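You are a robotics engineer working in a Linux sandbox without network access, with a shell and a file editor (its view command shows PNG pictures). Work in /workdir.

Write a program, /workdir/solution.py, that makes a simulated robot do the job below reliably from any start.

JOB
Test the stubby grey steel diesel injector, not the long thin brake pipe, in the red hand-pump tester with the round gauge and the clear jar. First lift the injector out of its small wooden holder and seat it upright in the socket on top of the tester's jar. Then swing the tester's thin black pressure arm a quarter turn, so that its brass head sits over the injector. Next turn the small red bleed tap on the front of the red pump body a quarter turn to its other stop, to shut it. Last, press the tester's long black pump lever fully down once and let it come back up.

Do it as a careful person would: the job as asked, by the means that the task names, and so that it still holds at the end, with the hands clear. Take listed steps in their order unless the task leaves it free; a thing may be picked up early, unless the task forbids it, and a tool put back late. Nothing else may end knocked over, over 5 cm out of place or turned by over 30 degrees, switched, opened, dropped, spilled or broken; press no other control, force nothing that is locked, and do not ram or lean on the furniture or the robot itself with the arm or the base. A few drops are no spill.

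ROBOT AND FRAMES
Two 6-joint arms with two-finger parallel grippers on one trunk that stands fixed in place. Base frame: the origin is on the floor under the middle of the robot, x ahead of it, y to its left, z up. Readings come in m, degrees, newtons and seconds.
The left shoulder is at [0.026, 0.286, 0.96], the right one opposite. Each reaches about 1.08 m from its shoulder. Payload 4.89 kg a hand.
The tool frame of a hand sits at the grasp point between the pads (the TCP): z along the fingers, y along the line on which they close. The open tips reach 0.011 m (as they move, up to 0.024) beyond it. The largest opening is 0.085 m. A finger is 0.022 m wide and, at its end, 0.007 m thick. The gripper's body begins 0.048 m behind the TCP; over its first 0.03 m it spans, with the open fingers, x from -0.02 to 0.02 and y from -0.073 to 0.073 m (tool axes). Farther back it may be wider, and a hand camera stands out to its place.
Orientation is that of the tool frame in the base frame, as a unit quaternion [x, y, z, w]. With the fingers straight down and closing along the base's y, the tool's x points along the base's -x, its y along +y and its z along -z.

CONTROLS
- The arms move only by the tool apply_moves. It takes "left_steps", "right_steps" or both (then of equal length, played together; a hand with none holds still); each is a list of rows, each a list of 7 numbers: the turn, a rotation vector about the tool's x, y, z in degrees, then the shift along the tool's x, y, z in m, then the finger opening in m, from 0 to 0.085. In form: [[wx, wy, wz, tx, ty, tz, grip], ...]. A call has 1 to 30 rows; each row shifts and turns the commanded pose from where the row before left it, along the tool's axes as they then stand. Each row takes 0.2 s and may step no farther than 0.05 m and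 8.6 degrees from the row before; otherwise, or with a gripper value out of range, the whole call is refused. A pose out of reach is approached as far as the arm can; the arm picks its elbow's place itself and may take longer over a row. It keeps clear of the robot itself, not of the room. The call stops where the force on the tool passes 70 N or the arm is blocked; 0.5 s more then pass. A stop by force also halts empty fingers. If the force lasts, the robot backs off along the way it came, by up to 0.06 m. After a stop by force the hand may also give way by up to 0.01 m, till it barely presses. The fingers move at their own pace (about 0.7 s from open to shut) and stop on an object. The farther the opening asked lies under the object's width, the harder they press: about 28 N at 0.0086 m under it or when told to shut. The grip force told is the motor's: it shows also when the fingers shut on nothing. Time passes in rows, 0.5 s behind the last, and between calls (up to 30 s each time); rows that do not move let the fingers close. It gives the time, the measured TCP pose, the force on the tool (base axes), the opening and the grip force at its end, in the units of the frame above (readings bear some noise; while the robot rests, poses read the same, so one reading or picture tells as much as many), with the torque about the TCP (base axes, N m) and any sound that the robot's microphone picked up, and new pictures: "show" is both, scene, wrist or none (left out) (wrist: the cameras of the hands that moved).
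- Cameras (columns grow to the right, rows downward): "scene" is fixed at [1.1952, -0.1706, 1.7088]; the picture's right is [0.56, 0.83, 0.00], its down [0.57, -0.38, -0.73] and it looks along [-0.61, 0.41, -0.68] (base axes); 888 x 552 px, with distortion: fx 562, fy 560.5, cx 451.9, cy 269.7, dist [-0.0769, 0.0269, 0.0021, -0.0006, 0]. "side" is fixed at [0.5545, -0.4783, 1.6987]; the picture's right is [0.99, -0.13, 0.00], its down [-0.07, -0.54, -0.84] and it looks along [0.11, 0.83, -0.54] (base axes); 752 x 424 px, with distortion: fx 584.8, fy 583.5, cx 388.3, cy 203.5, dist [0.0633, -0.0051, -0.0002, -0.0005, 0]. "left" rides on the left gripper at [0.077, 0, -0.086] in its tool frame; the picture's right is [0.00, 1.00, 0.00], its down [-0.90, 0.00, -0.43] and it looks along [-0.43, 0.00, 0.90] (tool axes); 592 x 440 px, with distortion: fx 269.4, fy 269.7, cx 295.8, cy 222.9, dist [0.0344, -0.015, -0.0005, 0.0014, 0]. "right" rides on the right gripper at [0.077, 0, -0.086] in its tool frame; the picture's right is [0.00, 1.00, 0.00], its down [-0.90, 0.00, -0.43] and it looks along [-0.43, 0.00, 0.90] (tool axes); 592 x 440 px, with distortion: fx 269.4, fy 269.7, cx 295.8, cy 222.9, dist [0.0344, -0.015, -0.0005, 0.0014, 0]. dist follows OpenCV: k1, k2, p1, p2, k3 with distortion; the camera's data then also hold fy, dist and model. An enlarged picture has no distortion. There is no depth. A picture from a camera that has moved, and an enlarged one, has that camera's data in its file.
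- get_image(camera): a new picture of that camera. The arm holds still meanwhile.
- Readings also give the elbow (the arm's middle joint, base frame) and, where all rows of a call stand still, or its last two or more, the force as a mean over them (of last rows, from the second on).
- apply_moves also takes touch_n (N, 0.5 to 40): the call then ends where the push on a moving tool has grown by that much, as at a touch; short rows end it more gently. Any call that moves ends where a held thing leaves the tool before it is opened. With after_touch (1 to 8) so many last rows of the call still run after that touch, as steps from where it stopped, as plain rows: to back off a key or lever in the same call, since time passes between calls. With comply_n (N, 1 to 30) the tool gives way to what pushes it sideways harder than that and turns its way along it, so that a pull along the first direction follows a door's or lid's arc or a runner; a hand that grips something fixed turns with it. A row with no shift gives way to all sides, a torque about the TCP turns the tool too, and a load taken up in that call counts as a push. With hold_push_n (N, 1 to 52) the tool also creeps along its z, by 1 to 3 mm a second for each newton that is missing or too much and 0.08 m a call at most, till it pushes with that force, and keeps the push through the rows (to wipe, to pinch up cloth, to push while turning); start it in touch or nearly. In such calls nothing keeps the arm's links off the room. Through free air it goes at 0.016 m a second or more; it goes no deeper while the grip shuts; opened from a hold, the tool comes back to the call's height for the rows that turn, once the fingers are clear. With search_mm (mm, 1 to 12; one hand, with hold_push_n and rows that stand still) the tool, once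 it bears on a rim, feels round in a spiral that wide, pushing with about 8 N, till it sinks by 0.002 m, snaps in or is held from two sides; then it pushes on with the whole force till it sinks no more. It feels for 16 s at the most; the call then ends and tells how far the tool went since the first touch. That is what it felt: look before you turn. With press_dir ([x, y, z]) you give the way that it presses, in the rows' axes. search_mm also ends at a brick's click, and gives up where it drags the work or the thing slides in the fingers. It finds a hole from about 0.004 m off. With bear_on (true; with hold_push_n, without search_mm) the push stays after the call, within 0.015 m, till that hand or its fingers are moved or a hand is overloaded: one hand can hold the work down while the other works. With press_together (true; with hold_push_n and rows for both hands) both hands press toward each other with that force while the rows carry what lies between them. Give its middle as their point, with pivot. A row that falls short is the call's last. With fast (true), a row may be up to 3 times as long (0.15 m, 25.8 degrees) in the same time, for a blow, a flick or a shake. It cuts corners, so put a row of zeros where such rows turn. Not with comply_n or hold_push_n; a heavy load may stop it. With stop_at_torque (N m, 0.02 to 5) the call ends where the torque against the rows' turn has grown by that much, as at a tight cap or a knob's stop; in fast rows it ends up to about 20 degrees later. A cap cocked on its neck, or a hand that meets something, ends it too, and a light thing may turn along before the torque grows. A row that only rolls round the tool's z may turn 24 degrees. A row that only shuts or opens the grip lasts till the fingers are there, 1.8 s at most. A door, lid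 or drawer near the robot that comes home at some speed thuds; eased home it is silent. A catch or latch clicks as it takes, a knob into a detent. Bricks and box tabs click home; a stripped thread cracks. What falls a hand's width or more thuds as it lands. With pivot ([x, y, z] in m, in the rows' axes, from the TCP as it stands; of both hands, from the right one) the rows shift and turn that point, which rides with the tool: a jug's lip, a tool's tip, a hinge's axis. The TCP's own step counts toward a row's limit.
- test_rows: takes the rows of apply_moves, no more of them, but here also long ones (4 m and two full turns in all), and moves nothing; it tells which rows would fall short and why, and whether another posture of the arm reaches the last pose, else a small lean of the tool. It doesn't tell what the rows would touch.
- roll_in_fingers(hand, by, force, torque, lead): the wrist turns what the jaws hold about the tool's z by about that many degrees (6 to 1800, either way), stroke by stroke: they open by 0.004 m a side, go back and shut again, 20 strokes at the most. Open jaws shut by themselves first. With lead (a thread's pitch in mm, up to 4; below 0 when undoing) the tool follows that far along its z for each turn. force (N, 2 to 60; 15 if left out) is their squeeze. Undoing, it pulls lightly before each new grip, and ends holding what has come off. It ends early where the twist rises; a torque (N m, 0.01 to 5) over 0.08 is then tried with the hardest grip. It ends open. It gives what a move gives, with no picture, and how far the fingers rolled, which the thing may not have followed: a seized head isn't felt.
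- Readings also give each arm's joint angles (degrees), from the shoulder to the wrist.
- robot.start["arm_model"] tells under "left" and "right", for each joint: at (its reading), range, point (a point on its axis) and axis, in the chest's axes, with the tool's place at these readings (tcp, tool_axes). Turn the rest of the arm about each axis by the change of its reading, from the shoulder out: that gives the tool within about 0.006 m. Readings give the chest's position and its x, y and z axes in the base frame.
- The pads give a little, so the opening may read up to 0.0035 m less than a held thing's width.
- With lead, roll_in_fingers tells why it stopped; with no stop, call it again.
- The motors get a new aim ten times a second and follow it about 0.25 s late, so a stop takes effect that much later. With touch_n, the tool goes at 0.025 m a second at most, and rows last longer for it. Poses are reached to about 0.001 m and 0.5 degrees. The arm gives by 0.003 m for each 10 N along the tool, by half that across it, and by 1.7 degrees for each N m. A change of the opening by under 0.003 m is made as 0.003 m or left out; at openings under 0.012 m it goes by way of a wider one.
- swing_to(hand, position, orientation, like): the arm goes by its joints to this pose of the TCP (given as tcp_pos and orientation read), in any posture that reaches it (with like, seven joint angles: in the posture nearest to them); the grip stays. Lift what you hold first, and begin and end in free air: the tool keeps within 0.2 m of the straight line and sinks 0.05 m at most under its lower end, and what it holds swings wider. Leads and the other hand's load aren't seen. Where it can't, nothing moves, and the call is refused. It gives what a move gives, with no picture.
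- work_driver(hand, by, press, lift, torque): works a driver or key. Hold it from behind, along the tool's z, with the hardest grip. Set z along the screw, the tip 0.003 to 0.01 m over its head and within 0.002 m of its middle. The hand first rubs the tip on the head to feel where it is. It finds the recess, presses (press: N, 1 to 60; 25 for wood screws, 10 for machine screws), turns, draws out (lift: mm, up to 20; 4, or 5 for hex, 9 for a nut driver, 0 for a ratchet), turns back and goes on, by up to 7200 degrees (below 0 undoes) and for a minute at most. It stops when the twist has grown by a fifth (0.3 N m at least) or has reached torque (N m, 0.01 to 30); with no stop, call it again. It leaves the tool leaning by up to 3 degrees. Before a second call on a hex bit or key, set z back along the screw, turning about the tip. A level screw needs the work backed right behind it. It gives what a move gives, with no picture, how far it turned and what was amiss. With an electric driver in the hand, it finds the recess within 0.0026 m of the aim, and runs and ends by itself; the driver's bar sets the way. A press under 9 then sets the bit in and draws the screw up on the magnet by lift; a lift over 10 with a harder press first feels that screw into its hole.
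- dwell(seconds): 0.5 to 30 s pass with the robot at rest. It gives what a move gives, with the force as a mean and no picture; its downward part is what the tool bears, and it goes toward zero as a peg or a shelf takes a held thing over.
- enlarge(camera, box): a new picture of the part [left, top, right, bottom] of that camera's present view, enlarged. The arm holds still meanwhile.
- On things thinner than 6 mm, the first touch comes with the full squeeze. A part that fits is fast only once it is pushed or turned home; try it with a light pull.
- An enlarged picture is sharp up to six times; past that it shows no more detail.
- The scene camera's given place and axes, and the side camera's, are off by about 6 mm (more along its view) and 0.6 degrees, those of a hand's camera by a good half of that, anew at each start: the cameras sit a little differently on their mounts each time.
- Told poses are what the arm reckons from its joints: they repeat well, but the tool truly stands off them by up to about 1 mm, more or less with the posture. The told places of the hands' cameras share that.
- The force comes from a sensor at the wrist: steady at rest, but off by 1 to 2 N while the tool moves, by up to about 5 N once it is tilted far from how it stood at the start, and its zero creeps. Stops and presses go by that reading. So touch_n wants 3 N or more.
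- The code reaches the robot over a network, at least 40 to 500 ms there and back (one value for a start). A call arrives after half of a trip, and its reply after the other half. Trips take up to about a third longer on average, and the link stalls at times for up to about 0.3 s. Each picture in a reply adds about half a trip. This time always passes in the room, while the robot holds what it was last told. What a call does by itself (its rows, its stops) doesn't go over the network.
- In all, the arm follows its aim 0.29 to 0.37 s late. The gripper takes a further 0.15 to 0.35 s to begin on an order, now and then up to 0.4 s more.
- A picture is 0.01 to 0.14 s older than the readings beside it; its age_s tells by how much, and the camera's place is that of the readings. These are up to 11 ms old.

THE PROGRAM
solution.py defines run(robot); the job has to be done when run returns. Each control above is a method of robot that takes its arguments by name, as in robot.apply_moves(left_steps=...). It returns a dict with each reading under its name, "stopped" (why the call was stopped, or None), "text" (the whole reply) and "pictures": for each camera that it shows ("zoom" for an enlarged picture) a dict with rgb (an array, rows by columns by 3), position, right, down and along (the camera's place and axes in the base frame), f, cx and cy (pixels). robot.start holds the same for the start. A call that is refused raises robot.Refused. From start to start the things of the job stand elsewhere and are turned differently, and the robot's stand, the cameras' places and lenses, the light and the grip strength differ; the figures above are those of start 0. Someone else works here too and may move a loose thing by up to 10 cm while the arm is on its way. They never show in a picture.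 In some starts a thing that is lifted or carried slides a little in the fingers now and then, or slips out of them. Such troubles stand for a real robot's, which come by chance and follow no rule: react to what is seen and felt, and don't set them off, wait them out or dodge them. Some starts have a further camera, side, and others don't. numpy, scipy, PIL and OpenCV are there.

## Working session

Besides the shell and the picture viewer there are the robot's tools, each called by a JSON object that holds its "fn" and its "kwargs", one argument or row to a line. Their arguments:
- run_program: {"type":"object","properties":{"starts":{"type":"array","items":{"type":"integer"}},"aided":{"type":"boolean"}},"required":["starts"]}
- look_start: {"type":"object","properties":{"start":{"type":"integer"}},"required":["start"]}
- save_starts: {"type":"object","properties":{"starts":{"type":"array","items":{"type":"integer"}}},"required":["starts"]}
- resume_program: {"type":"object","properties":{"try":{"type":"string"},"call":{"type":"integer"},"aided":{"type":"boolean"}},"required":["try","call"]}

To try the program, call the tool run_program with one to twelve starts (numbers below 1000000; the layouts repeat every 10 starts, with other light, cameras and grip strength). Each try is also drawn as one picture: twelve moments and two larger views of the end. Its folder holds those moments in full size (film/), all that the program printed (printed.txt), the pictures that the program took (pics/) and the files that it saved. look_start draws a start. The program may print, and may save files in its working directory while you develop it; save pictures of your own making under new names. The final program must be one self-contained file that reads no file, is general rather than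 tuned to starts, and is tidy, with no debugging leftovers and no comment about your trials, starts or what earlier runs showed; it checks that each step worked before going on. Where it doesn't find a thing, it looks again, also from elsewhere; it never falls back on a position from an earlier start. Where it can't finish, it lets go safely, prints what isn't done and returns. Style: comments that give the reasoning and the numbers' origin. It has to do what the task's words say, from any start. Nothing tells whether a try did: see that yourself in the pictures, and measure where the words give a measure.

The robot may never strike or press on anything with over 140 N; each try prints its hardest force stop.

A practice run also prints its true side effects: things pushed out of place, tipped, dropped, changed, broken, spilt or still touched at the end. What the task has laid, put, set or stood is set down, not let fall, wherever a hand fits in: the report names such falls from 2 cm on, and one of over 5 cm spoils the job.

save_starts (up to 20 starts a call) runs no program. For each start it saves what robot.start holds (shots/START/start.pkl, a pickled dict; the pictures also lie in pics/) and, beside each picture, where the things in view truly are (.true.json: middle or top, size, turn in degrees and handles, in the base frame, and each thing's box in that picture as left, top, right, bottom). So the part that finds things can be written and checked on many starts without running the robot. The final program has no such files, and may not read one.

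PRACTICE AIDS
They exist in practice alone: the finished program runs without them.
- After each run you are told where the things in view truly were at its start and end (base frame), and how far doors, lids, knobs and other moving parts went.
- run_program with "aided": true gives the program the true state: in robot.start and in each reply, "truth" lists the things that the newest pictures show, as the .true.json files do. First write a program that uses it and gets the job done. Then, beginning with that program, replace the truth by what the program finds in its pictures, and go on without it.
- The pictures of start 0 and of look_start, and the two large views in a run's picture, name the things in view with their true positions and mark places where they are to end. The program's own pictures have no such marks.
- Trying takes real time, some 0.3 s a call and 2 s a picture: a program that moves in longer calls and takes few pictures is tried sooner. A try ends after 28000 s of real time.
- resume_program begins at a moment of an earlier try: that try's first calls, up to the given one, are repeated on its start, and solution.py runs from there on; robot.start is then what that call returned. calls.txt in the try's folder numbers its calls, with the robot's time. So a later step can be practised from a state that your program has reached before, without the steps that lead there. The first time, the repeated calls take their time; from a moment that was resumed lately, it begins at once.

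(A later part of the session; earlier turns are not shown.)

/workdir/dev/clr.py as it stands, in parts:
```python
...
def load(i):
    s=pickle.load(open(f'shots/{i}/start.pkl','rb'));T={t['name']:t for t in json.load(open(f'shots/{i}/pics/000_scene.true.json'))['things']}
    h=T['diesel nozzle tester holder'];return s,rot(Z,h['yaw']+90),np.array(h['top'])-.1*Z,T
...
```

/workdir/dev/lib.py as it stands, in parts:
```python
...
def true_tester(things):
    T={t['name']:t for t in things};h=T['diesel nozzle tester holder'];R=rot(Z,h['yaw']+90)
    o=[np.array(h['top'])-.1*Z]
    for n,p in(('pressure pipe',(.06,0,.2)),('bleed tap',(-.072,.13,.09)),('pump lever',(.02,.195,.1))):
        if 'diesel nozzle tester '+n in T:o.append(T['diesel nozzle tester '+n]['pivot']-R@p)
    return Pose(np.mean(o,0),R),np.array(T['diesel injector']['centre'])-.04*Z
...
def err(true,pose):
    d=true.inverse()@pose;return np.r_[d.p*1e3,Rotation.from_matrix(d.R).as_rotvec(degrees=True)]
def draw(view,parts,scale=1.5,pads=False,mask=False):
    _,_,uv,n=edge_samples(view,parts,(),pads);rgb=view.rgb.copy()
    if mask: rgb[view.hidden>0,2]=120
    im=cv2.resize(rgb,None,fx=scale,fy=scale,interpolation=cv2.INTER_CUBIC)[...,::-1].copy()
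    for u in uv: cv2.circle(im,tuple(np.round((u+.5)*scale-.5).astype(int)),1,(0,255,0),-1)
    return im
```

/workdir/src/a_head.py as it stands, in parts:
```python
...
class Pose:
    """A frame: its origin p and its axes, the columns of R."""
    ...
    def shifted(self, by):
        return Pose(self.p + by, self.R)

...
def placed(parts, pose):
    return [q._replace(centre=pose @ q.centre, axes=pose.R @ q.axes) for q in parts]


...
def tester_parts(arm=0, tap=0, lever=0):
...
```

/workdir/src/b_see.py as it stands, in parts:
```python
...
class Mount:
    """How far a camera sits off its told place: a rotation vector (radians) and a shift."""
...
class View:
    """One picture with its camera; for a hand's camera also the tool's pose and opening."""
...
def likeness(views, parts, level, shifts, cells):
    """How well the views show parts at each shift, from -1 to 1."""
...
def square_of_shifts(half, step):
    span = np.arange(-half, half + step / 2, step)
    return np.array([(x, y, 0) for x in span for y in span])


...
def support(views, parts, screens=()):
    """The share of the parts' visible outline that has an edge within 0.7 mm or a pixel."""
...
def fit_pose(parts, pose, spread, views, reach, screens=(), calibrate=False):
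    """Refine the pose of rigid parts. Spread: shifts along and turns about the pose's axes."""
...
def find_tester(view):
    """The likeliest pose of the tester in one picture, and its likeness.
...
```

```bash
cd /workdir && cat dev/e2.py dev/e3.py dev/e4.py dev/show.py mont.py
```

```text
def run(robot):
    S={}
    T={t['name']:t for t in robot.start['truth']} if isinstance(robot.start['truth'],list) else {t['name']:t for t in robot.start['truth']['things']}
    h=T['diesel nozzle tester holder'];yaw=h['yaw']+90;RT=rot(Z,yaw);O=np.array(h['top'])-.1*Z
    W=lambda *p:O+RT@np.array(p)
    hand='left' if O[1]>-.3 else 'right'
    a=Arm(robot,hand)
    def keep(n,r): S[n]=r['pictures'][hand];S[n]['tcp']=(a.p,a.R,r[hand+'_grip_width']);print('   ',n,[(t['name'][-8:],t.get('now'),) if 'now' in t else (t['name'][-8:],t.get('centre'),t.get('tilt'),t.get('yaw')) for t in r['truth'] if 'injector' in t['name'] or ('tester' in t['name'] and 'now' in t)])
    foot=np.array(T['diesel injector']['centre'])-.04*Z
    R=tool(yaw,30);g=foot+.054*Z
    a.go([(g+.15*Z-.05*RT@X,R),(g+.07*Z,R)],grip=.06)
    keep('pre',a.go([(g,R)],step=.015,show='wrist'))
    keep('grip',a.go([(g,R)],grip=0,show='wrist'))
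    keep('lift',a.go([(g+.05*Z,R)],step=.01,show='wrist'))
    S['liftz']=robot.enlarge(camera=hand,box=[226,170,366,370])['pictures']['zoom']
    s=W(0,0,.154)
    keep('over',a.go([(g+.14*Z,R),(s+.05*Z,R),(s+.032*Z,R)],step=.025,show='wrist'))
    keep('in',a.go([(s-.004*Z,R)],step=.003,touch_n=6,show='wrist'));print(a.last['text'][:600])
    keep('open',a.go([(a.p,a.R)],grip=.05,show='wrist'))
    keep('up',a.go([(s+.04*Z-.06*R[:,2],R)],step=.02,show='wrist'))
    def arc(R,pivot,axis,e0,L,r,edge,pt,ang,off=0):
        e=RT@rot(axis,ang)@e0;n=unit(np.cross(R@edge,e));n*=np.sign(n@np.cross(RT@axis,e))
        return (W(*pivot)+L*e-n*(r+off)-R@np.array(pt),R)
    def work(name,R,pivot,axis,e0,L,r,edge,pt,angs,back=False):
        f=lambda ang,off=0:arc(R,pivot,axis,e0,L,r,edge,pt,ang,off)
        p0=f(0,.01)[0]
        a.go([(a.p+.02*Z,a.R),(p0-.05*R[:,2]+.03*Z,R)],grip=0)
        keep(name+'0',a.go([(p0-.04*R[:,2],R),(p0,R)],step=.015,show='wrist'))
        last=0
        for an in angs:
            keep(name+str(an),a.go([f(x) for x in np.linspace(last,an,int(abs(an-last)/5)+2)],step=.006,show='wrist'));last=an
        for k in range(2):
            a.last=robot.apply_moves(**{hand+'_steps':[[0]*7]*3});print('  zero',a.p,a.last[hand+'_ft_force'])
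        if back: a.go([f(x) for x in np.linspace(last,0,12)]+[f(0,.01)],step=.02)
        else: a.go([f(last,.01)],step=.006)
        keep(name+'e',a.go([(a.p-.05*R[:,2]+.05*Z,R)],step=.02,show='wrist'))
    work('arm',tool(yaw,45),(.06,0,.2),-Z,-Y,.097,.009,Z,(.011,.007,.005),[15,45,70,80,88,93])
    work('tap',tool(yaw,30),(-.072,.13,.09),X,Z,.038,.008,X,(0,-.007,.024),[15,45,75,88,96])
    a.go([(W(-.15,.1,.34),a.R)])
    e=rot(Y,36)@-X
    work('lev',tool(yaw,20,90),(.02,.203,.1),-Y,e,.215,.011,X,(0,-.007,.024),[5,20,30,35,37],True)
    pickle.dump(S,open('e2.pkl','wb'))
def run(robot):
    S={}
    yaw=0;RT=rot(Z,yaw);O=np.array([.92,.17,.86])
    W=lambda *p:O+RT@np.array(p)
    hand='left'
    a=Arm(robot,hand)
    def keep(n,r): S[n]=r['pictures'][hand];S[n]['tcp']=(a.p,a.R,r[hand+'_grip_width']);print('   ',n,[(t['name'][-4:],t.get('now'),) if 'now' in t else (t.get('centre'),t.get('tilt')) for t in r['truth'] if 'injector' in t['name'] or ('tester' in t['name'] and 'now' in t)])
    def arc(R,pivot,axis,e0,L,r,edge,pt,ang,off=0):
        e=RT@rot(axis,ang)@e0;n=unit(np.cross(R@edge,e));n*=np.sign(n@np.cross(RT@axis,e))
        return (W(*pivot)+L*e-n*(r+off)-R@np.array(pt),R)
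    R=tool(yaw+15,45)
    f=lambda ang,off=0:arc(R,(.06,0,.2),-Z,-Y,.097,.009,Z,(.011,.007,.005),ang,off)
    p0=f(0,.01)[0]
    a.go([(a.p+.02*Z,a.R),(p0-.05*R[:,2]+.03*Z,R)],grip=0)
    keep('a',a.go([(p0-.04*R[:,2],R),(p0,R)]+[f(x) for x in np.linspace(0,60,13)]+[f(60,.006)],step=.015,show='wrist'))
    an=[t['now'] for t in a.last['truth'] if 'pressure' in t['name']][0]
    def h(ang,up=0,side=0):
        H=rot(Z,yaw+90-ang);R=tool(yaw+90-ang,48);c=W(*(np.array([.06,0,.186+up])+.06*rot(-Z,ang)@-Y))+H@[-.02,-.009-side,0]
        return (c-R@[-.011,-.0425,0],R)
    p,R=h(an,-.003,.002)
    a.go([(a.p-.03*a.R[:,2]+.02*Z,a.R)])
    keep('b',a.go([(p-.05*R[:,2]+.01*Z,R)],grip=.085,show='wrist'))
    keep('c',a.go([(p-.02*R[:,2],R),(p,R)],step=.01,show='wrist'))
    keep('d',a.go([h(an,.008,.002)],step=.004,show='wrist'))
    keep('e',a.go([h(x,.008) for x in np.linspace(an,70,5)],show='wrist'))
    keep('f',a.go([h(x,.008) for x in np.linspace(70,84,5)],show='wrist'))
    keep('g',a.go([h(x,.008) for x in np.linspace(84,100,17)],touch_n=6,show='wrist'))
    keep('h',a.go([h(90,.008,.002),h(90,-.003,.002)],step=.004,show='wrist'))
    keep('j',a.go([(a.p-.02*a.R[:,2],a.R),(a.p+.01*Z-.06*a.R[:,2],a.R)],step=.015,show='wrist'))
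    S['z']=robot.enlarge(camera='side',box=[400,150,660,400])['pictures']['zoom'];S['z']['tcp']=(a.p,a.R,.062)
    pickle.dump(S,open('e.pkl','wb'))
def run(robot):
    import builtins,io,contextlib
    S={};log=[]
    buf=io.StringIO()
    with contextlib.redirect_stdout(buf): body(robot,S,log)
    open('moves.txt','w').write(buf.getvalue());open('log.txt','w').write('\n'.join(log)+'\n')
    S['start']=robot.start
    pickle.dump(S,open('e.pkl','wb'))
def body(robot,S,log):
    T={t['name']:t for t in robot.start['truth']}
    h=T['diesel nozzle tester holder'];yaw=h['yaw']+90;RT=rot(Z,yaw);O=np.array(h['top'])-.1*Z
    W=lambda *p:O+RT@np.array(p)
    hand='left' if O[1]>-.3 else 'right'
    a=Arm(robot,hand)
    def keep(n,r):
        S[n]=r['pictures'][hand];S[n]['tcp']=(a.p,a.R,r[hand+'_grip_width']);S[n]['truth']=r['truth'];S[n]['hand']=hand
        T.update({t['name']:t for t in r['truth']});t=T['diesel injector']
        log.append(f"{n} t={r['time']} inj {np.round(RT.T@(t['centre']-O),3)} tilt {t['tilt']} yaw {t['yaw']-yaw} rel {np.round(RT.T@(t['centre']-a.p),3)} w {r[hand+'_grip_width']} {r[hand+'_grasp_force']} hold {T.get('nozzle holder',{}).get('centre')} {r['stopped'] or ''} {[l for l in r['text'].splitlines() if 'sound' in l or 'heard' in l]}")
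    keep('A',a.go([(W(-.22,.03,.37),tool(yaw-10,10))],show='wrist'))
    keep('B',a.go([(W(-.10,0,.26),tool(yaw+30,35))],show='wrist'))
    R=tool(yaw,30);g=lambda:np.array(T['diesel injector']['centre'])+.014*Z
    keep('C0',a.go([(g()+.15*Z-.05*RT@X,tool(yaw,15))],show='wrist'))
    keep('C',a.go([(g()+.06*Z-.02*RT@X,R)],show='wrist'))
    keep('D',a.go([(g()+.05*Z,R),(g(),R)],step=.015,grip=.06,show='wrist'))
    g=g();a.go([(g,R)]);a.go([(g,R)],grip=0)
    keep('lift',a.go([(g+.035*Z,R)],step=.01,show='wrist'))
    s=W(0,0,.154)
    keep('via',a.go([(W(-.17,0,.2),R)],step=.025,show='wrist'))
    keep('over',a.go([(s+.046*Z,R)],step=.025,show='wrist'))
    d=np.array(T['diesel injector']['centre'])-a.p;d[2]=0
    if a.last[hand+'_grip_width']>.005:
        keep('low',a.go([(s-d+.032*Z,R)],show='wrist'))
        keep('in',a.go([(s-d-.004*Z,R)],step=.003,touch_n=6,show='wrist'))
    a.go([(a.p,a.R)],grip=.05)
    keep('up',a.go([(s+.04*Z-.06*R[:,2],R)],step=.02,show='both'));S['end']=a.last['pictures']['scene']
import sys,pickle,cv2,numpy as np
S=pickle.load(open(sys.argv[1],'rb'));ims=[]
for k in sys.argv[3:]:
    im=cv2.resize(S[k]['rgb'],(592,440))[...,::-1].copy();cv2.putText(im,k,(5,20),0,.6,(0,255,0),2);ims.append(im)
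c=int(sys.argv[2])
while len(ims)%c: ims.append(ims[0]*0)
cv2.imwrite('/tmp/m1.png',np.vstack([np.hstack(ims[i:i+c]) for i in range(0,len(ims),c)]))
import sys
from PIL import Image, ImageDraw
def mont(files,out,cols=2,scale=1.0):
    ims=[Image.open(f).convert('RGB') for f in files]
    ims=[i.resize((int(i.width*scale),int(i.height*scale)),Image.LANCZOS) for i in ims]
    w=max(i.width for i in ims);h=max(i.height for i in ims)
    rows=(len(ims)+cols-1)//cols
    M=Image.new('RGB',(w*cols,h*rows))
    for k,i in enumerate(ims):
        d=ImageDraw.Draw(i); d.text((3,3),files[k][-40:],fill=(0,255,0))
        M.paste(i,((k%cols)*w,(k//cols)*h))
    M.save(out)
if __name__=='__main__':
    mont(sys.argv[4:],sys.argv[1],int(sys.argv[2]),float(sys.argv[3]))
```

```bash
cd /workdir && python dev/show.py runs/007_start3/e.pkl 3 A B C0 C D lift over in up && ls runs runs/007_start3 && cat runs/007_start3/log.txt && python -c "
import pickle,json
s=pickle.load(open('shots/0/start.pkl','rb'));print(json.dumps(s['arm_model']))
print(json.dumps(json.load(open('shots/0/pics/000_scene.true.json'))['things']))"
```

```text
runs:
002_start0
003_start0
004_start0
005_start0
006_start0
007_start1
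007_start10
007_start11
007_start12
007_start2
007_start3
007_start4
007_start5
007_start6
007_start7
007_start8
007_start9

runs/007_start3:
calls.txt
e.pkl
film
film.png
log.txt
moves.txt
pics
printed.txt
solution.py
A t=2.7 inj [-0.171 -0.07   0.052] tilt 0 yaw 0.0 rel [ 0.048 -0.099 -0.317] w 0.0852 0.0 hold [0.749, 0.07, 0.878]  []
B t=5.0 inj [-0.171 -0.07   0.052] tilt 0 yaw 0.0 rel [-0.071 -0.07  -0.208] w 0.0852 0.1 hold [0.749, 0.07, 0.878]  []
C0 t=7.0 inj [-0.171 -0.07   0.052] tilt 0 yaw 0.0 rel [ 0.05   0.    -0.164] w 0.0852 0.0 hold [0.749, 0.07, 0.878]  []
C t=8.4 inj [-0.171 -0.07   0.052] tilt 0 yaw 0.0 rel [ 0.02   0.001 -0.074] w 0.0852 0.0 hold [0.749, 0.07, 0.878]  []
D t=10.5 inj [-0.171 -0.07   0.052] tilt 0 yaw 0.0 rel [-0.     0.001 -0.014] w 0.0604 0.0 hold [0.749, 0.07, 0.878]  []
lift t=14.9 inj [-0.171 -0.071  0.087] tilt 0 yaw 0.0 rel [ 0.    -0.001 -0.014] w 0.0252 21.6 hold [0.749, 0.07, 0.878]  []
via t=16.7 inj [-0.17  -0.002  0.186] tilt 0 yaw -1.0 rel [-0.    -0.001 -0.014] w 0.0252 21.4 hold [0.749, 0.07, 0.878]  []
over t=18.9 inj [ 0.    -0.002  0.185] tilt 0 yaw 0.0 rel [ 0.    -0.002 -0.014] w 0.0252 22.0 hold [0.749, 0.07, 0.878]  []
low t=20.0 inj [0.    0.    0.172] tilt 0 yaw 0.0 rel [ 0.001 -0.001 -0.014] w 0.0252 22.0 hold [0.749, 0.07, 0.878]  []
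in t=23.6 inj [0.   0.   0.14] tilt 0 yaw 0.0 rel [ 0.    -0.002 -0.014] w 0.0252 21.8 hold [0.749, 0.07, 0.878] stopped in row 13 (left hand): the force on the tool changed by as much as was asked; the commanded pose now lies on the row's line, as far along as the tool got []
up t=26.9 inj [0.   0.   0.14] tilt 0 yaw 0.0 rel [ 0.03   0.    -0.106] w 0.0496 0.1 hold [0.749, 0.07, 0.878]  []
{"left": {"at": [14.27, -18.43, 0.0, 78.74, 60.27, 90.01, 14.26], "range": [[-170.0, 170.0], [-95.0, 112.0], [0.0, 0.0], [2.0, 164.0], [-66.0, 273.0], [-170.0, 170.0], [-175.0, 175.0]], "point": [[0.06, 0.42, 0.0], [0.026, 0.2863, 0.0], [0.026, 0.2863, 0.0], [-0.0719, 0.4463, 0.4032], [0.2581, 0.3624, 0.5973], [0.2268, 0.2393, 0.5973], [0.3236, 0.2147, 0.4973]], "axis": [[0.0, 0.0, -1.0], [0.2465, 0.9691, 0.0], [0.0, 0.0, 0.0], [0.2465, 0.9691, 0.0], [-0.2465, -0.9691, 0.0], [0.9691, -0.2465, -0.0008], [0.0007, -0.0003, 1.0]], "slides": [false, false, false, false, false, false, false], "tcp": [0.3235, 0.2147, 0.3552], "tool_axes": [[-1.0, 0.0002, 0.0007], [0.0002, 1.0, 0.0003], [-0.0007, 0.0003, -1.0]]}, "right": {"at": [32.24, 0.04, 0.0, 69.48, 69.56, 90.05, 32.33], "range": [[-170.0, 170.0], [-95.0, 112.0], [0.0, 0.0], [2.0, 164.0], [-66.0, 273.0], [-170.0, 170.0], [-175.0, 175.0]], "point": [[0.06, -0.42, 0.0], [-0.0136, -0.3033, 0.0], [-0.0136, -0.3033, 0.0], [0.0565, -0.4139, 0.425], [0.3671, -0.218, 0.5621], [0.2994, -0.1106, 0.5621], [0.3841, -0.0573, 0.4622]], "axis": [[0.0, 0.0, 1.0], [-0.5335, 0.8458, 0.0], [0.0, 0.0, 0.0], [-0.5335, 0.8458, 0.0], [0.5335, -0.8458, 0.0], [-0.8458, -0.5335, -0.0006], [0.001, -0.0005, -1.0]], "slides": [false, false, false, false, false, false, false], "tcp": [0.3842, -0.0574, 0.3201], "tool_axes": [[-1.0, 0.0016, -0.001], [0.0016, 1.0, -0.0005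], [0.001, -0.0005, -1.0]]}}
[{"name": "diesel injector", "centre": [0.7, 0.228, 0.912], "size": [0.029, 0.025, 0.08], "yaw": 0.0, "tilt": 0, "foot_top_z": [0.872, 0.952], "box": [480, 338, 495, 365]}, {"name": "diesel nozzle tester holder", "top": [0.92, 0.17, 0.96], "size": [0.027, 0.027], "yaw": -90.0}, {"name": "diesel nozzle tester pressure pipe", "centre": [0.98, 0.111, 1.06], "handles": [[0.98, 0.09, 1.06]], "moves": "turns", "axis": [0.0, 0.0, -1.0], "pivot": [0.98, 0.17, 1.06], "now": 0.0, "shut_open": [0.0, 90.0], "box": [513, 436, 592, 497]}, {"name": "diesel nozzle tester bleed tap", "centre": [0.848, 0.3, 0.975], "handles": [[0.848, 0.3, 0.986]], "moves": "turns", "axis": [-1.0, 0.0, 0.0], "pivot": [0.848, 0.3, 0.95], "now": 90.0, "shut_open": [0.0, 90.0], "box": [571, 357, 586, 386]}, {"name": "diesel nozzle tester pump lever", "centre": [0.836, 0.37, 1.037], "handles": [[0.786, 0.373, 1.073]], "moves": "turns", "axis": [0.0, -1.0, 0.0], "pivot": [0.94, 0.365, 0.96], "now": -0.0, "shut_open": [0.0, 35.0], "box": [577, 260, 658, 405]}]
```

View /tmp/m1.png

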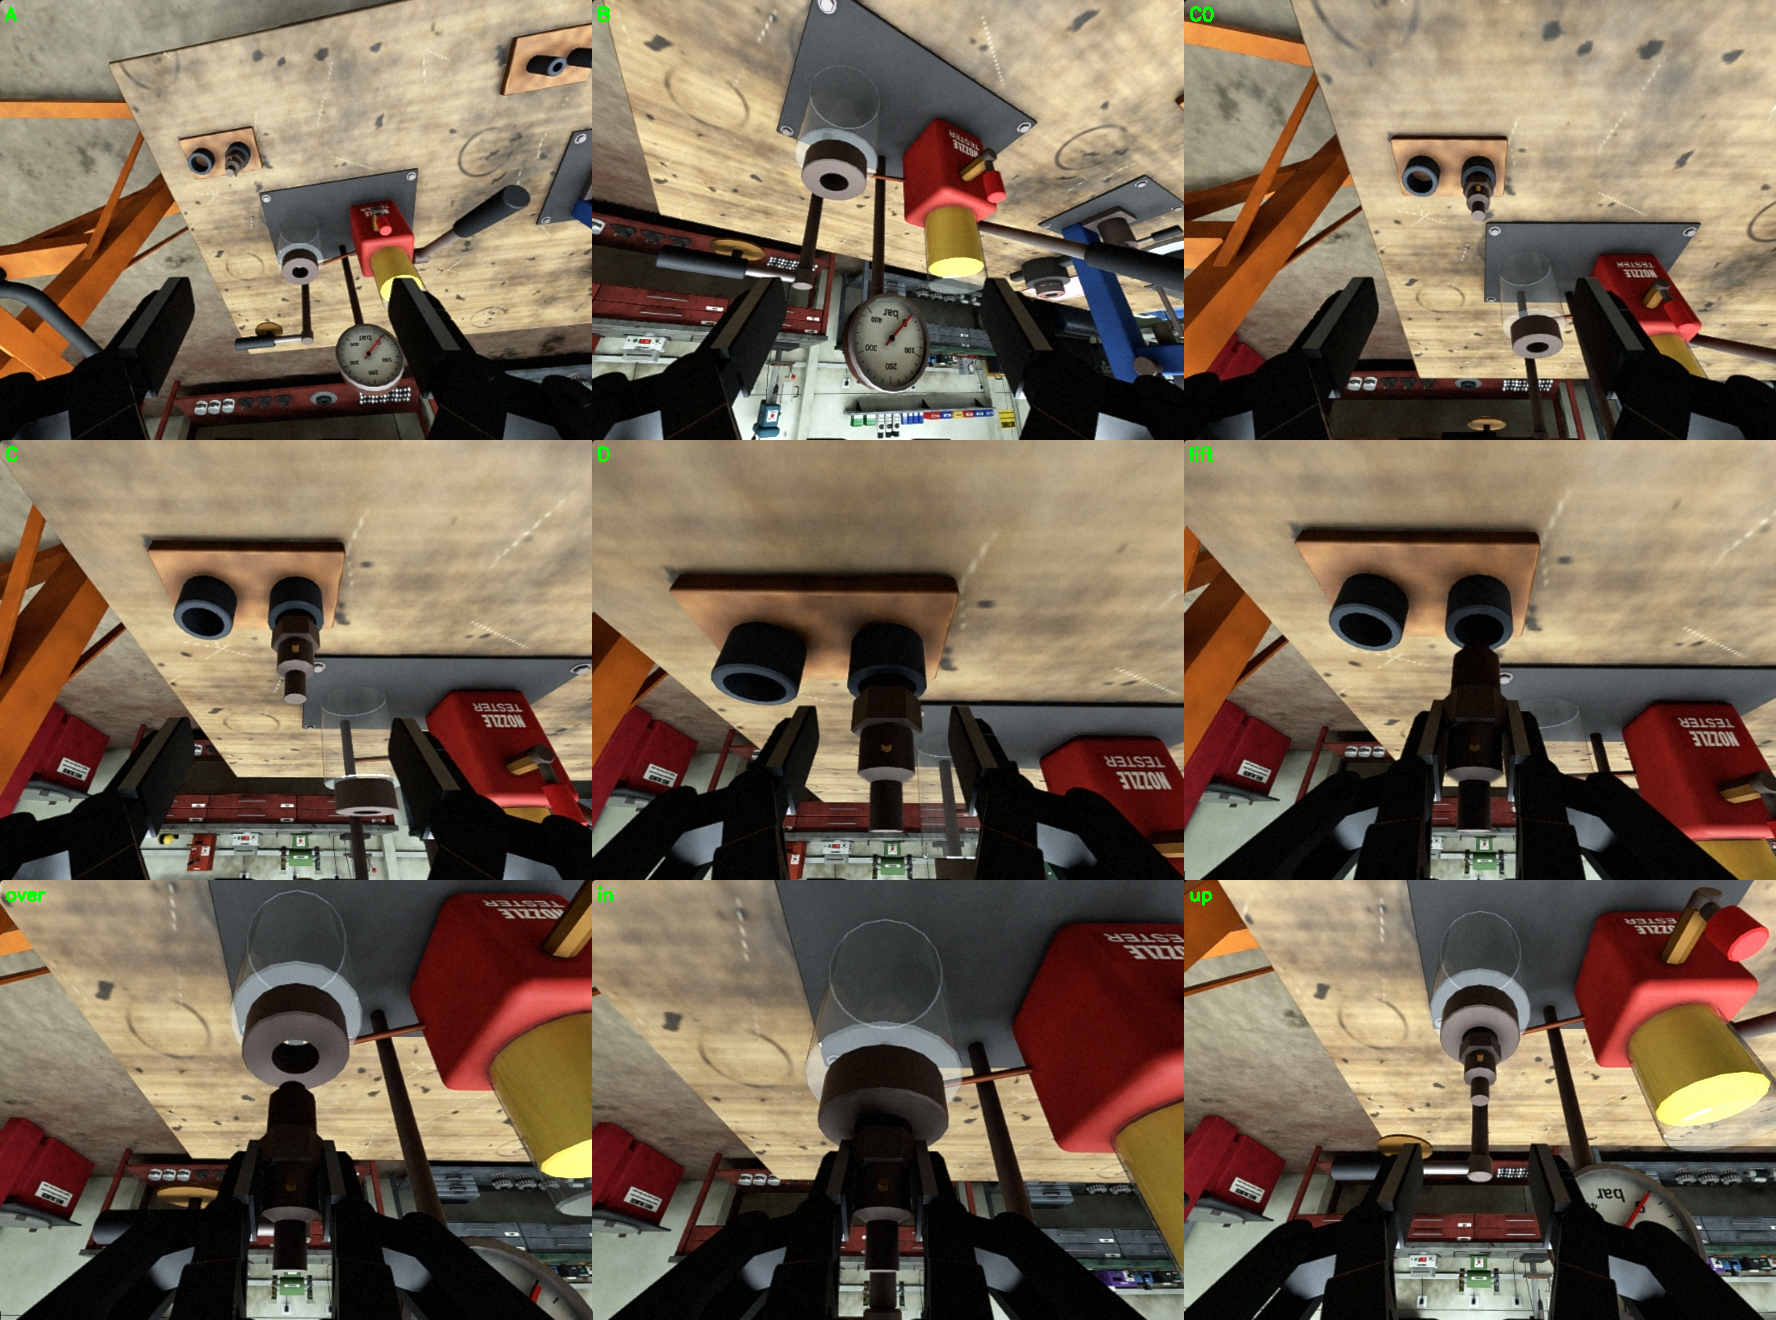

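View /workdir/start0/pics/000_scene.png

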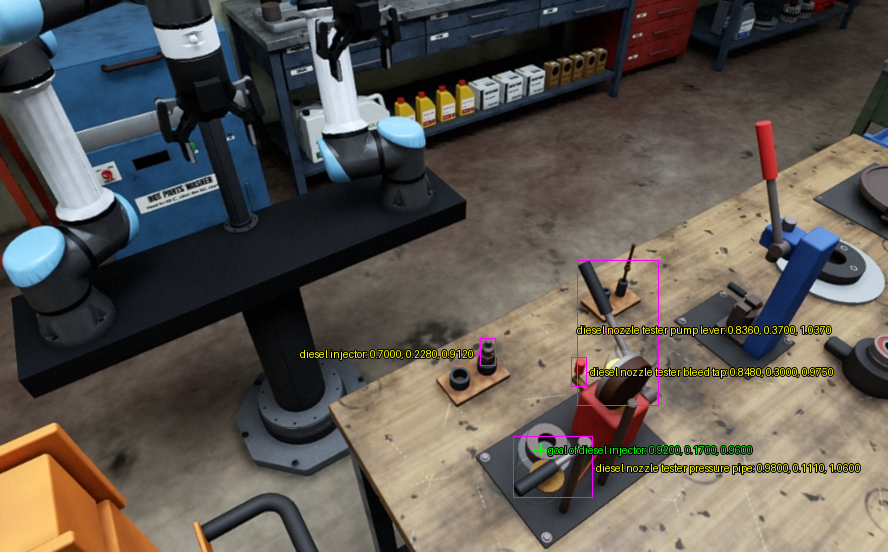

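```bash
cd /workdir/dev && cat >> lib.py <<'EOF'
def hview(S,k,m):
    p,R,w=S[k]['tcp'];return View(S[k],m,Pose(p,R),min(w,OPEN))
def mont(ims,c,out='/tmp/m1.png'):
    ims=list(ims);h=max(i.shape[0] for i in ims);w=max(i.shape[1] for i in ims)
    ims=[np.pad(i,((0,h-i.shape[0]),(0,w-i.shape[1]),(0,0))) for i in ims]
    while len(ims)%c: ims.append(ims[0]*0)
    cv2.imwrite(out,np.vstack([np.hstack(ims[i:i+c]) for i in range(0,len(ims),c)]))
EOF
cat > t2.py <<'EOF'
from lib import *
ims=[]
for i in range(1,13):
    S=pickle.load(open(f'../runs/007_start{i}/e.pkl','rb'));T,foot=true_tester(S['start']['truth'])
    ms=Mount(False);v=View(S['start']['pictures']['scene'],ms);sc,p=find_tester(v)
    p=fit_pose(tester_parts(),p,[.02,.02,.003,.01,.01,5],[v],.012)
    m=Mount(True);V=[hview(S,k,m) for k in('A','B')]
    t=time.time()
    sh=square_of_shifts(.03,.003);s=likeness(V[:1],placed(tester_parts(),p),p.p[2],sh,1500);p1=p.shifted(sh[s.argmax()])
    p2=fit_pose(tester_parts(),p1,[.01,.01,.005,.01,.01,2],V[:1],.008,calibrate=True)
    p3=fit_pose(tester_parts(),p2,[.01,.01,.005,.01,.01,2],V,.005,calibrate=True)
    V.append(hview(S,'C',m))
    p4=fit_pose(tester_parts(),p3,[.01,.01,.005,.01,.01,2],V,.003,calibrate=True)
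    e=lambda p:err(T,p)[[0,1,2,5]].round(1)
    print(i,e(p),f'{s.max():.2f}',e(p1),e(p2),e(p3),e(p4),'mount',np.degrees(m.error[:3]).round(2),(m.error[3:]*1e3).round(1),f'{support(V,placed(tester_parts(),p4)):.2f} {time.time()-t:.1f}s',flush=True)
    if i==3: mont([draw(v,placed(tester_parts(),p4),1.5,True,True) for v in V],2)
EOF
python t2.py
```

```text
1 [-10.3 -20.7  -7.4   0.4] 0.67 [ 4.6  2.6 -7.4  0.4] [ 1.   2.3 -0.9 -0. ] [ 1.5  0.7  0.2 -0.1] [ 1.4  0.6  0.2 -0.1] mount [-0.3  -0.06  0.06] [ 1.1  0.9 -1.9] 0.79 0.7s
2 [ 8.3  1.4 -0.2 -0.3] 0.70 [ 2.3  4.4 -0.2 -0.3] [ 2.4  3.3  3.6 -0.1] [-0.2  0.6  1.7  0. ] [-0.6 -0.2  0.9 -0.2] mount [-0.39 -0.23  0.37] [-0.3 -4.8  2.7] 0.72 0.7s
3 [ 6.3  4.1 -7.9 -0.1] 0.68 [15.3  1.1 -7.9 -0.1] [2.7 1.1 5.6 0.1] [ 1.2 -0.7  3.2  0.1] [ 0.6 -0.5  2.8 -0.1] mount [ 0.72  0.17 -0.12] [-1.   1.   1.3] 0.76 0.6s
4 [-11.3  -1.1  -4.6  -0.3] 0.65 [ 3.6 -3.2 -4.6 -0.3] [ 3.9 -2.3 -1.1 -0.2] [3.6 0.4 0.4 0.3] [3.4 0.3 0.4 0.3] mount [-0.3   0.57 -0.41] [ 0.4 -1.   0.3] 0.80 0.7s
5 [11.  -3.1  1.2  0.3] 0.66 [2.5 1.1 1.2 0.3] [ 2.2 -0.2  1.3 -0.7] [-0.1  0.3  0.1 -0.1] [-0.3 -0.4  0.3 -0.1] mount [-0.1  -0.03  0.07] [-0.1 -2.6 -1.5] 0.79 0.7s
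6 [ 5.  -2.5 -8.  -0.2] 0.66 [ 7.1 -0.4 -8.  -0.2] [ 5.1  2.8 -4.9  0.7] [ 5.1  3.1 -1.4  0.9] [ 4.7  2.6 -1.1  0.9] mount [-0.33  0.43 -0.8 ] [-1.5 -0.3 -3.4] 0.69 0.7s
7 [-4.8 -2.7 -6.2 -0.1] 0.72 [ 7.2  3.3 -6.2 -0.1] [ 4.5  3.4 -5.8 -0. ] [ 3.8  4.9 -4.2  0.7] [ 3.4  4.6 -4.2  0.6] mount [ 0.03  0.29 -0.23] [-1.3 -0.9 -0.1] 0.72 0.7s
8 [ 9.6 -4.7  8.6 -0.2] 0.67 [-2.4  1.3  8.6 -0.2] [-0.8  1.8  7.4 -0.2] [-2.1 -3.   3.  -0.7] [-1.7 -2.   1.6 -0.6] mount [ 0.43 -0.38  0.25] [0.6 0.6 3.3] 0.77 0.6s
9 [ 5.9 -7.9 -0.1  0.3] 0.65 [ 1.7 -3.6 -0.1  0.3] [-1.1 -2.9  3.3 -0.4] [-0.  -5.4  2.8 -0.4] [-0.1 -5.3  2.5 -0.5] mount [-0.24 -0.17 -0.02] [ 0.4  0.  -0.1] 0.74 0.7s
10 [ 2.7 10.7  2.7 -0.5] 0.70 [-3.3  1.7  2.7 -0.5] [ 1.  -0.6  2.2 -1.1] [-0.2  0.4  0.6 -0.3] [ 0.3  0.4 -0.1 -0.2] mount [-0.32  0.18  0.1 ] [-2.6 -3.   2.5] 0.78 0.7s
11 [-5.8 11.4  1.3 -0.3] 0.70 [13.3  0.8  1.3 -0.3] [ 3.  -0.9  6.4 -1. ] [-0.1  0.2  4.1 -0.1] [ 0.2  0.3  3.8 -0.1] mount [ 0.72  0.03 -0.34] [-0.7 -0.7  1.2] 0.77 0.7s
12 [0.8 6.7 5.2 0.2] 0.56 [-5.2 -5.3  5.2  0.2] [ 6.9 -0.7 -8.  -0.3] [ 5.8  5.1 -3.4  1. ] [ 4.   3.  -0.8  0.7] mount [-0.23  0.8  -0.58] [-1.8  0.4 -6.8] 0.72 0.7s
```

View /tmp/m1.png

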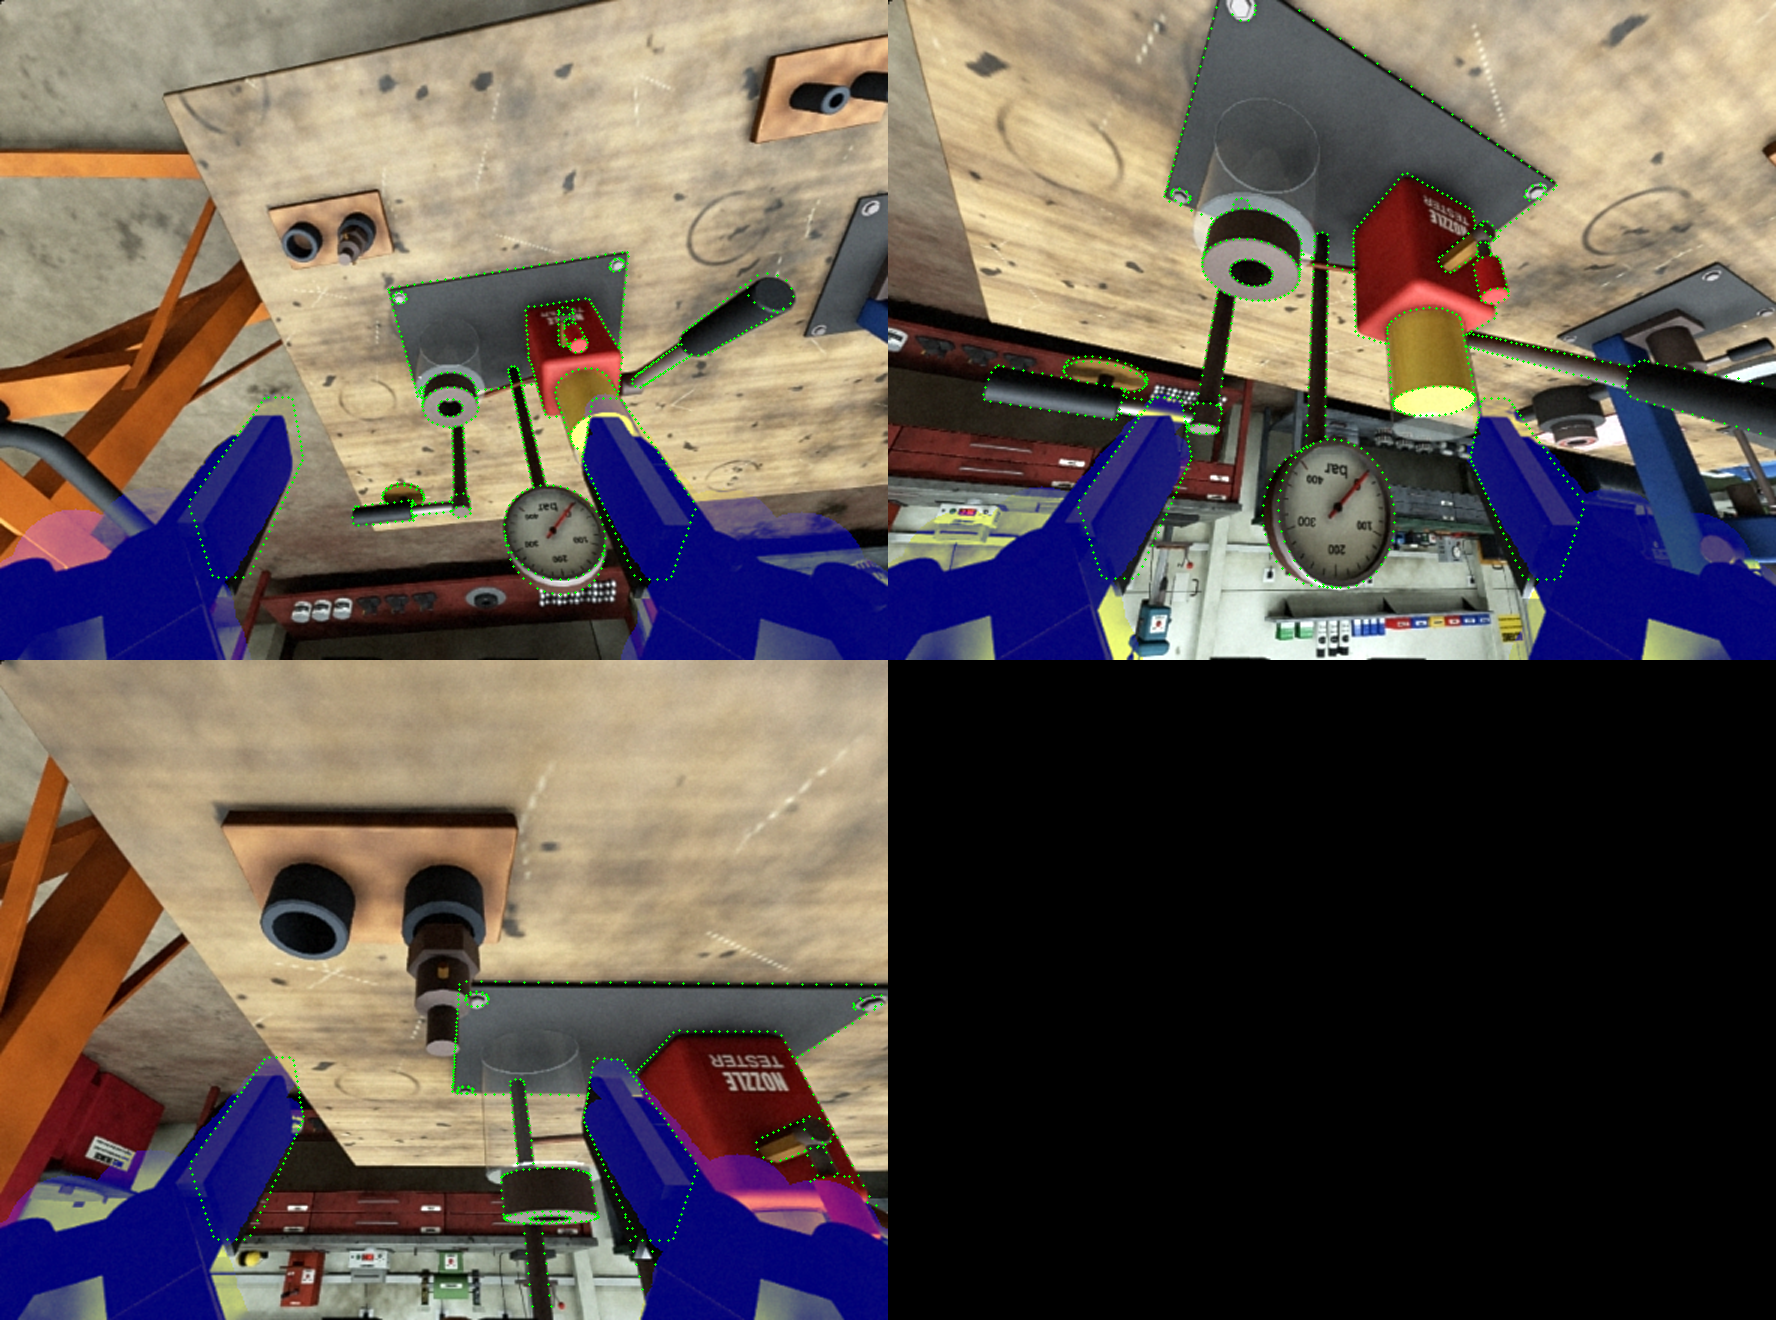

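```bash
cd /workdir/dev && cat > t3.py <<'EOF'
from lib import *
ims=[];M={}
for i in range(1,13):
    S=pickle.load(open(f'../runs/007_start{i}/e.pkl','rb'));T,foot=true_tester(S['start']['truth'])
    m=Mount(True);V=[hview(S,k,m) for k in('A','B','C0','C','via','up')]
    P=[v.pads for v in V]
    for v in V:v.pads=[]
    for r in(.012,.004):p=fit_pose(tester_parts(),T,[1e-5]*3+[.001]*3,V,r,calibrate=True)
    M[i]=m.error.copy()
    print(i,'mount',np.degrees(m.error[:3]).round(2),(m.error[3:]*1e3).round(1),f'{support(V,placed(tester_parts(),p)):.2f}',end=' free: ')
    V[2].pads=P[2]
    im=draw(V[2],placed(tester_parts(),p)[:1],3,True);ims.append(np.hstack([im[250*3:400*3,110*3:215*3],im[250*3:400*3,375*3:480*3]]))
    V[2].pads=[]
    p=fit_pose(tester_parts(),T,[.01,.01,.01,.01,.01,2],V,.003,calibrate=True);print(err(T,p)[[0,1,2,5]],flush=True)
mont(ims,3);pickle.dump(M,open('mounts.pkl','wb'))
EOF
python t3.py
```

```text
1 mount [-0.1  -0.11 -0.01] [ 1.   1.1 -2.1] 0.71 free: [ 1.12  1.95  0.75 -0.08]
2 mount [-0.5   0.01  0.26] [-1.8 -5.9  4.2] 0.68 free: [ 0.62  0.71 -1.51  0.11]
3 mount [ 0.56  0.22 -0.15] [-0.9 -2.4  3.2] 0.72 free: [ 0.69  1.38 -2.97  0.01]
4 mount [-0.11  0.23 -0.33] [ 3.1 -1.9 -1.2] 0.74 free: [ 0.76  1.54 -2.82  0.01]
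5 mount [-0.    0.08  0.02] [-0.5 -1.9 -0.6] 0.76 free: [-0.06  0.89 -0.49 -0.04]
6 mount [-0.07 -0.26 -0.36] [ 1.2 -0.7 -7.1] 0.66 free: [ 0.04 -0.57  0.1   0.02]
7 mount [ 0.06 -0.25  0.1 ] [-1.5  0.1 -5.8] 0.69 free: [-0.18  0.59 -2.81 -0.14]
8 mount [ 0.26 -0.01 -0.06] [ 0.  -0.5  6.5] 0.71 free: [ 0.03  1.57 -2.45 -0.14]
9 mount [-0.09  0.07 -0.33] [ 4.2 -0.4  3.8] 0.67 free: [ 0.03  1.49 -2.36 -0.07]
10 mount [-0.23  0.24  0.  ] [-3.4 -2.7  2.6] 0.73 free: [ 0.62  1.93 -1.58 -0.12]
11 mount [ 0.53  0.05 -0.3 ] [-1.1 -5.2  3.3] 0.75 free: [ 0.28  0.04 -0.77 -0.11]
12 mount [-0.21  0.22 -0.15] [ -0.4  -1.5 -10.5] 0.68 free: [ 0.19 -0.32 -2.61 -0.07]
```

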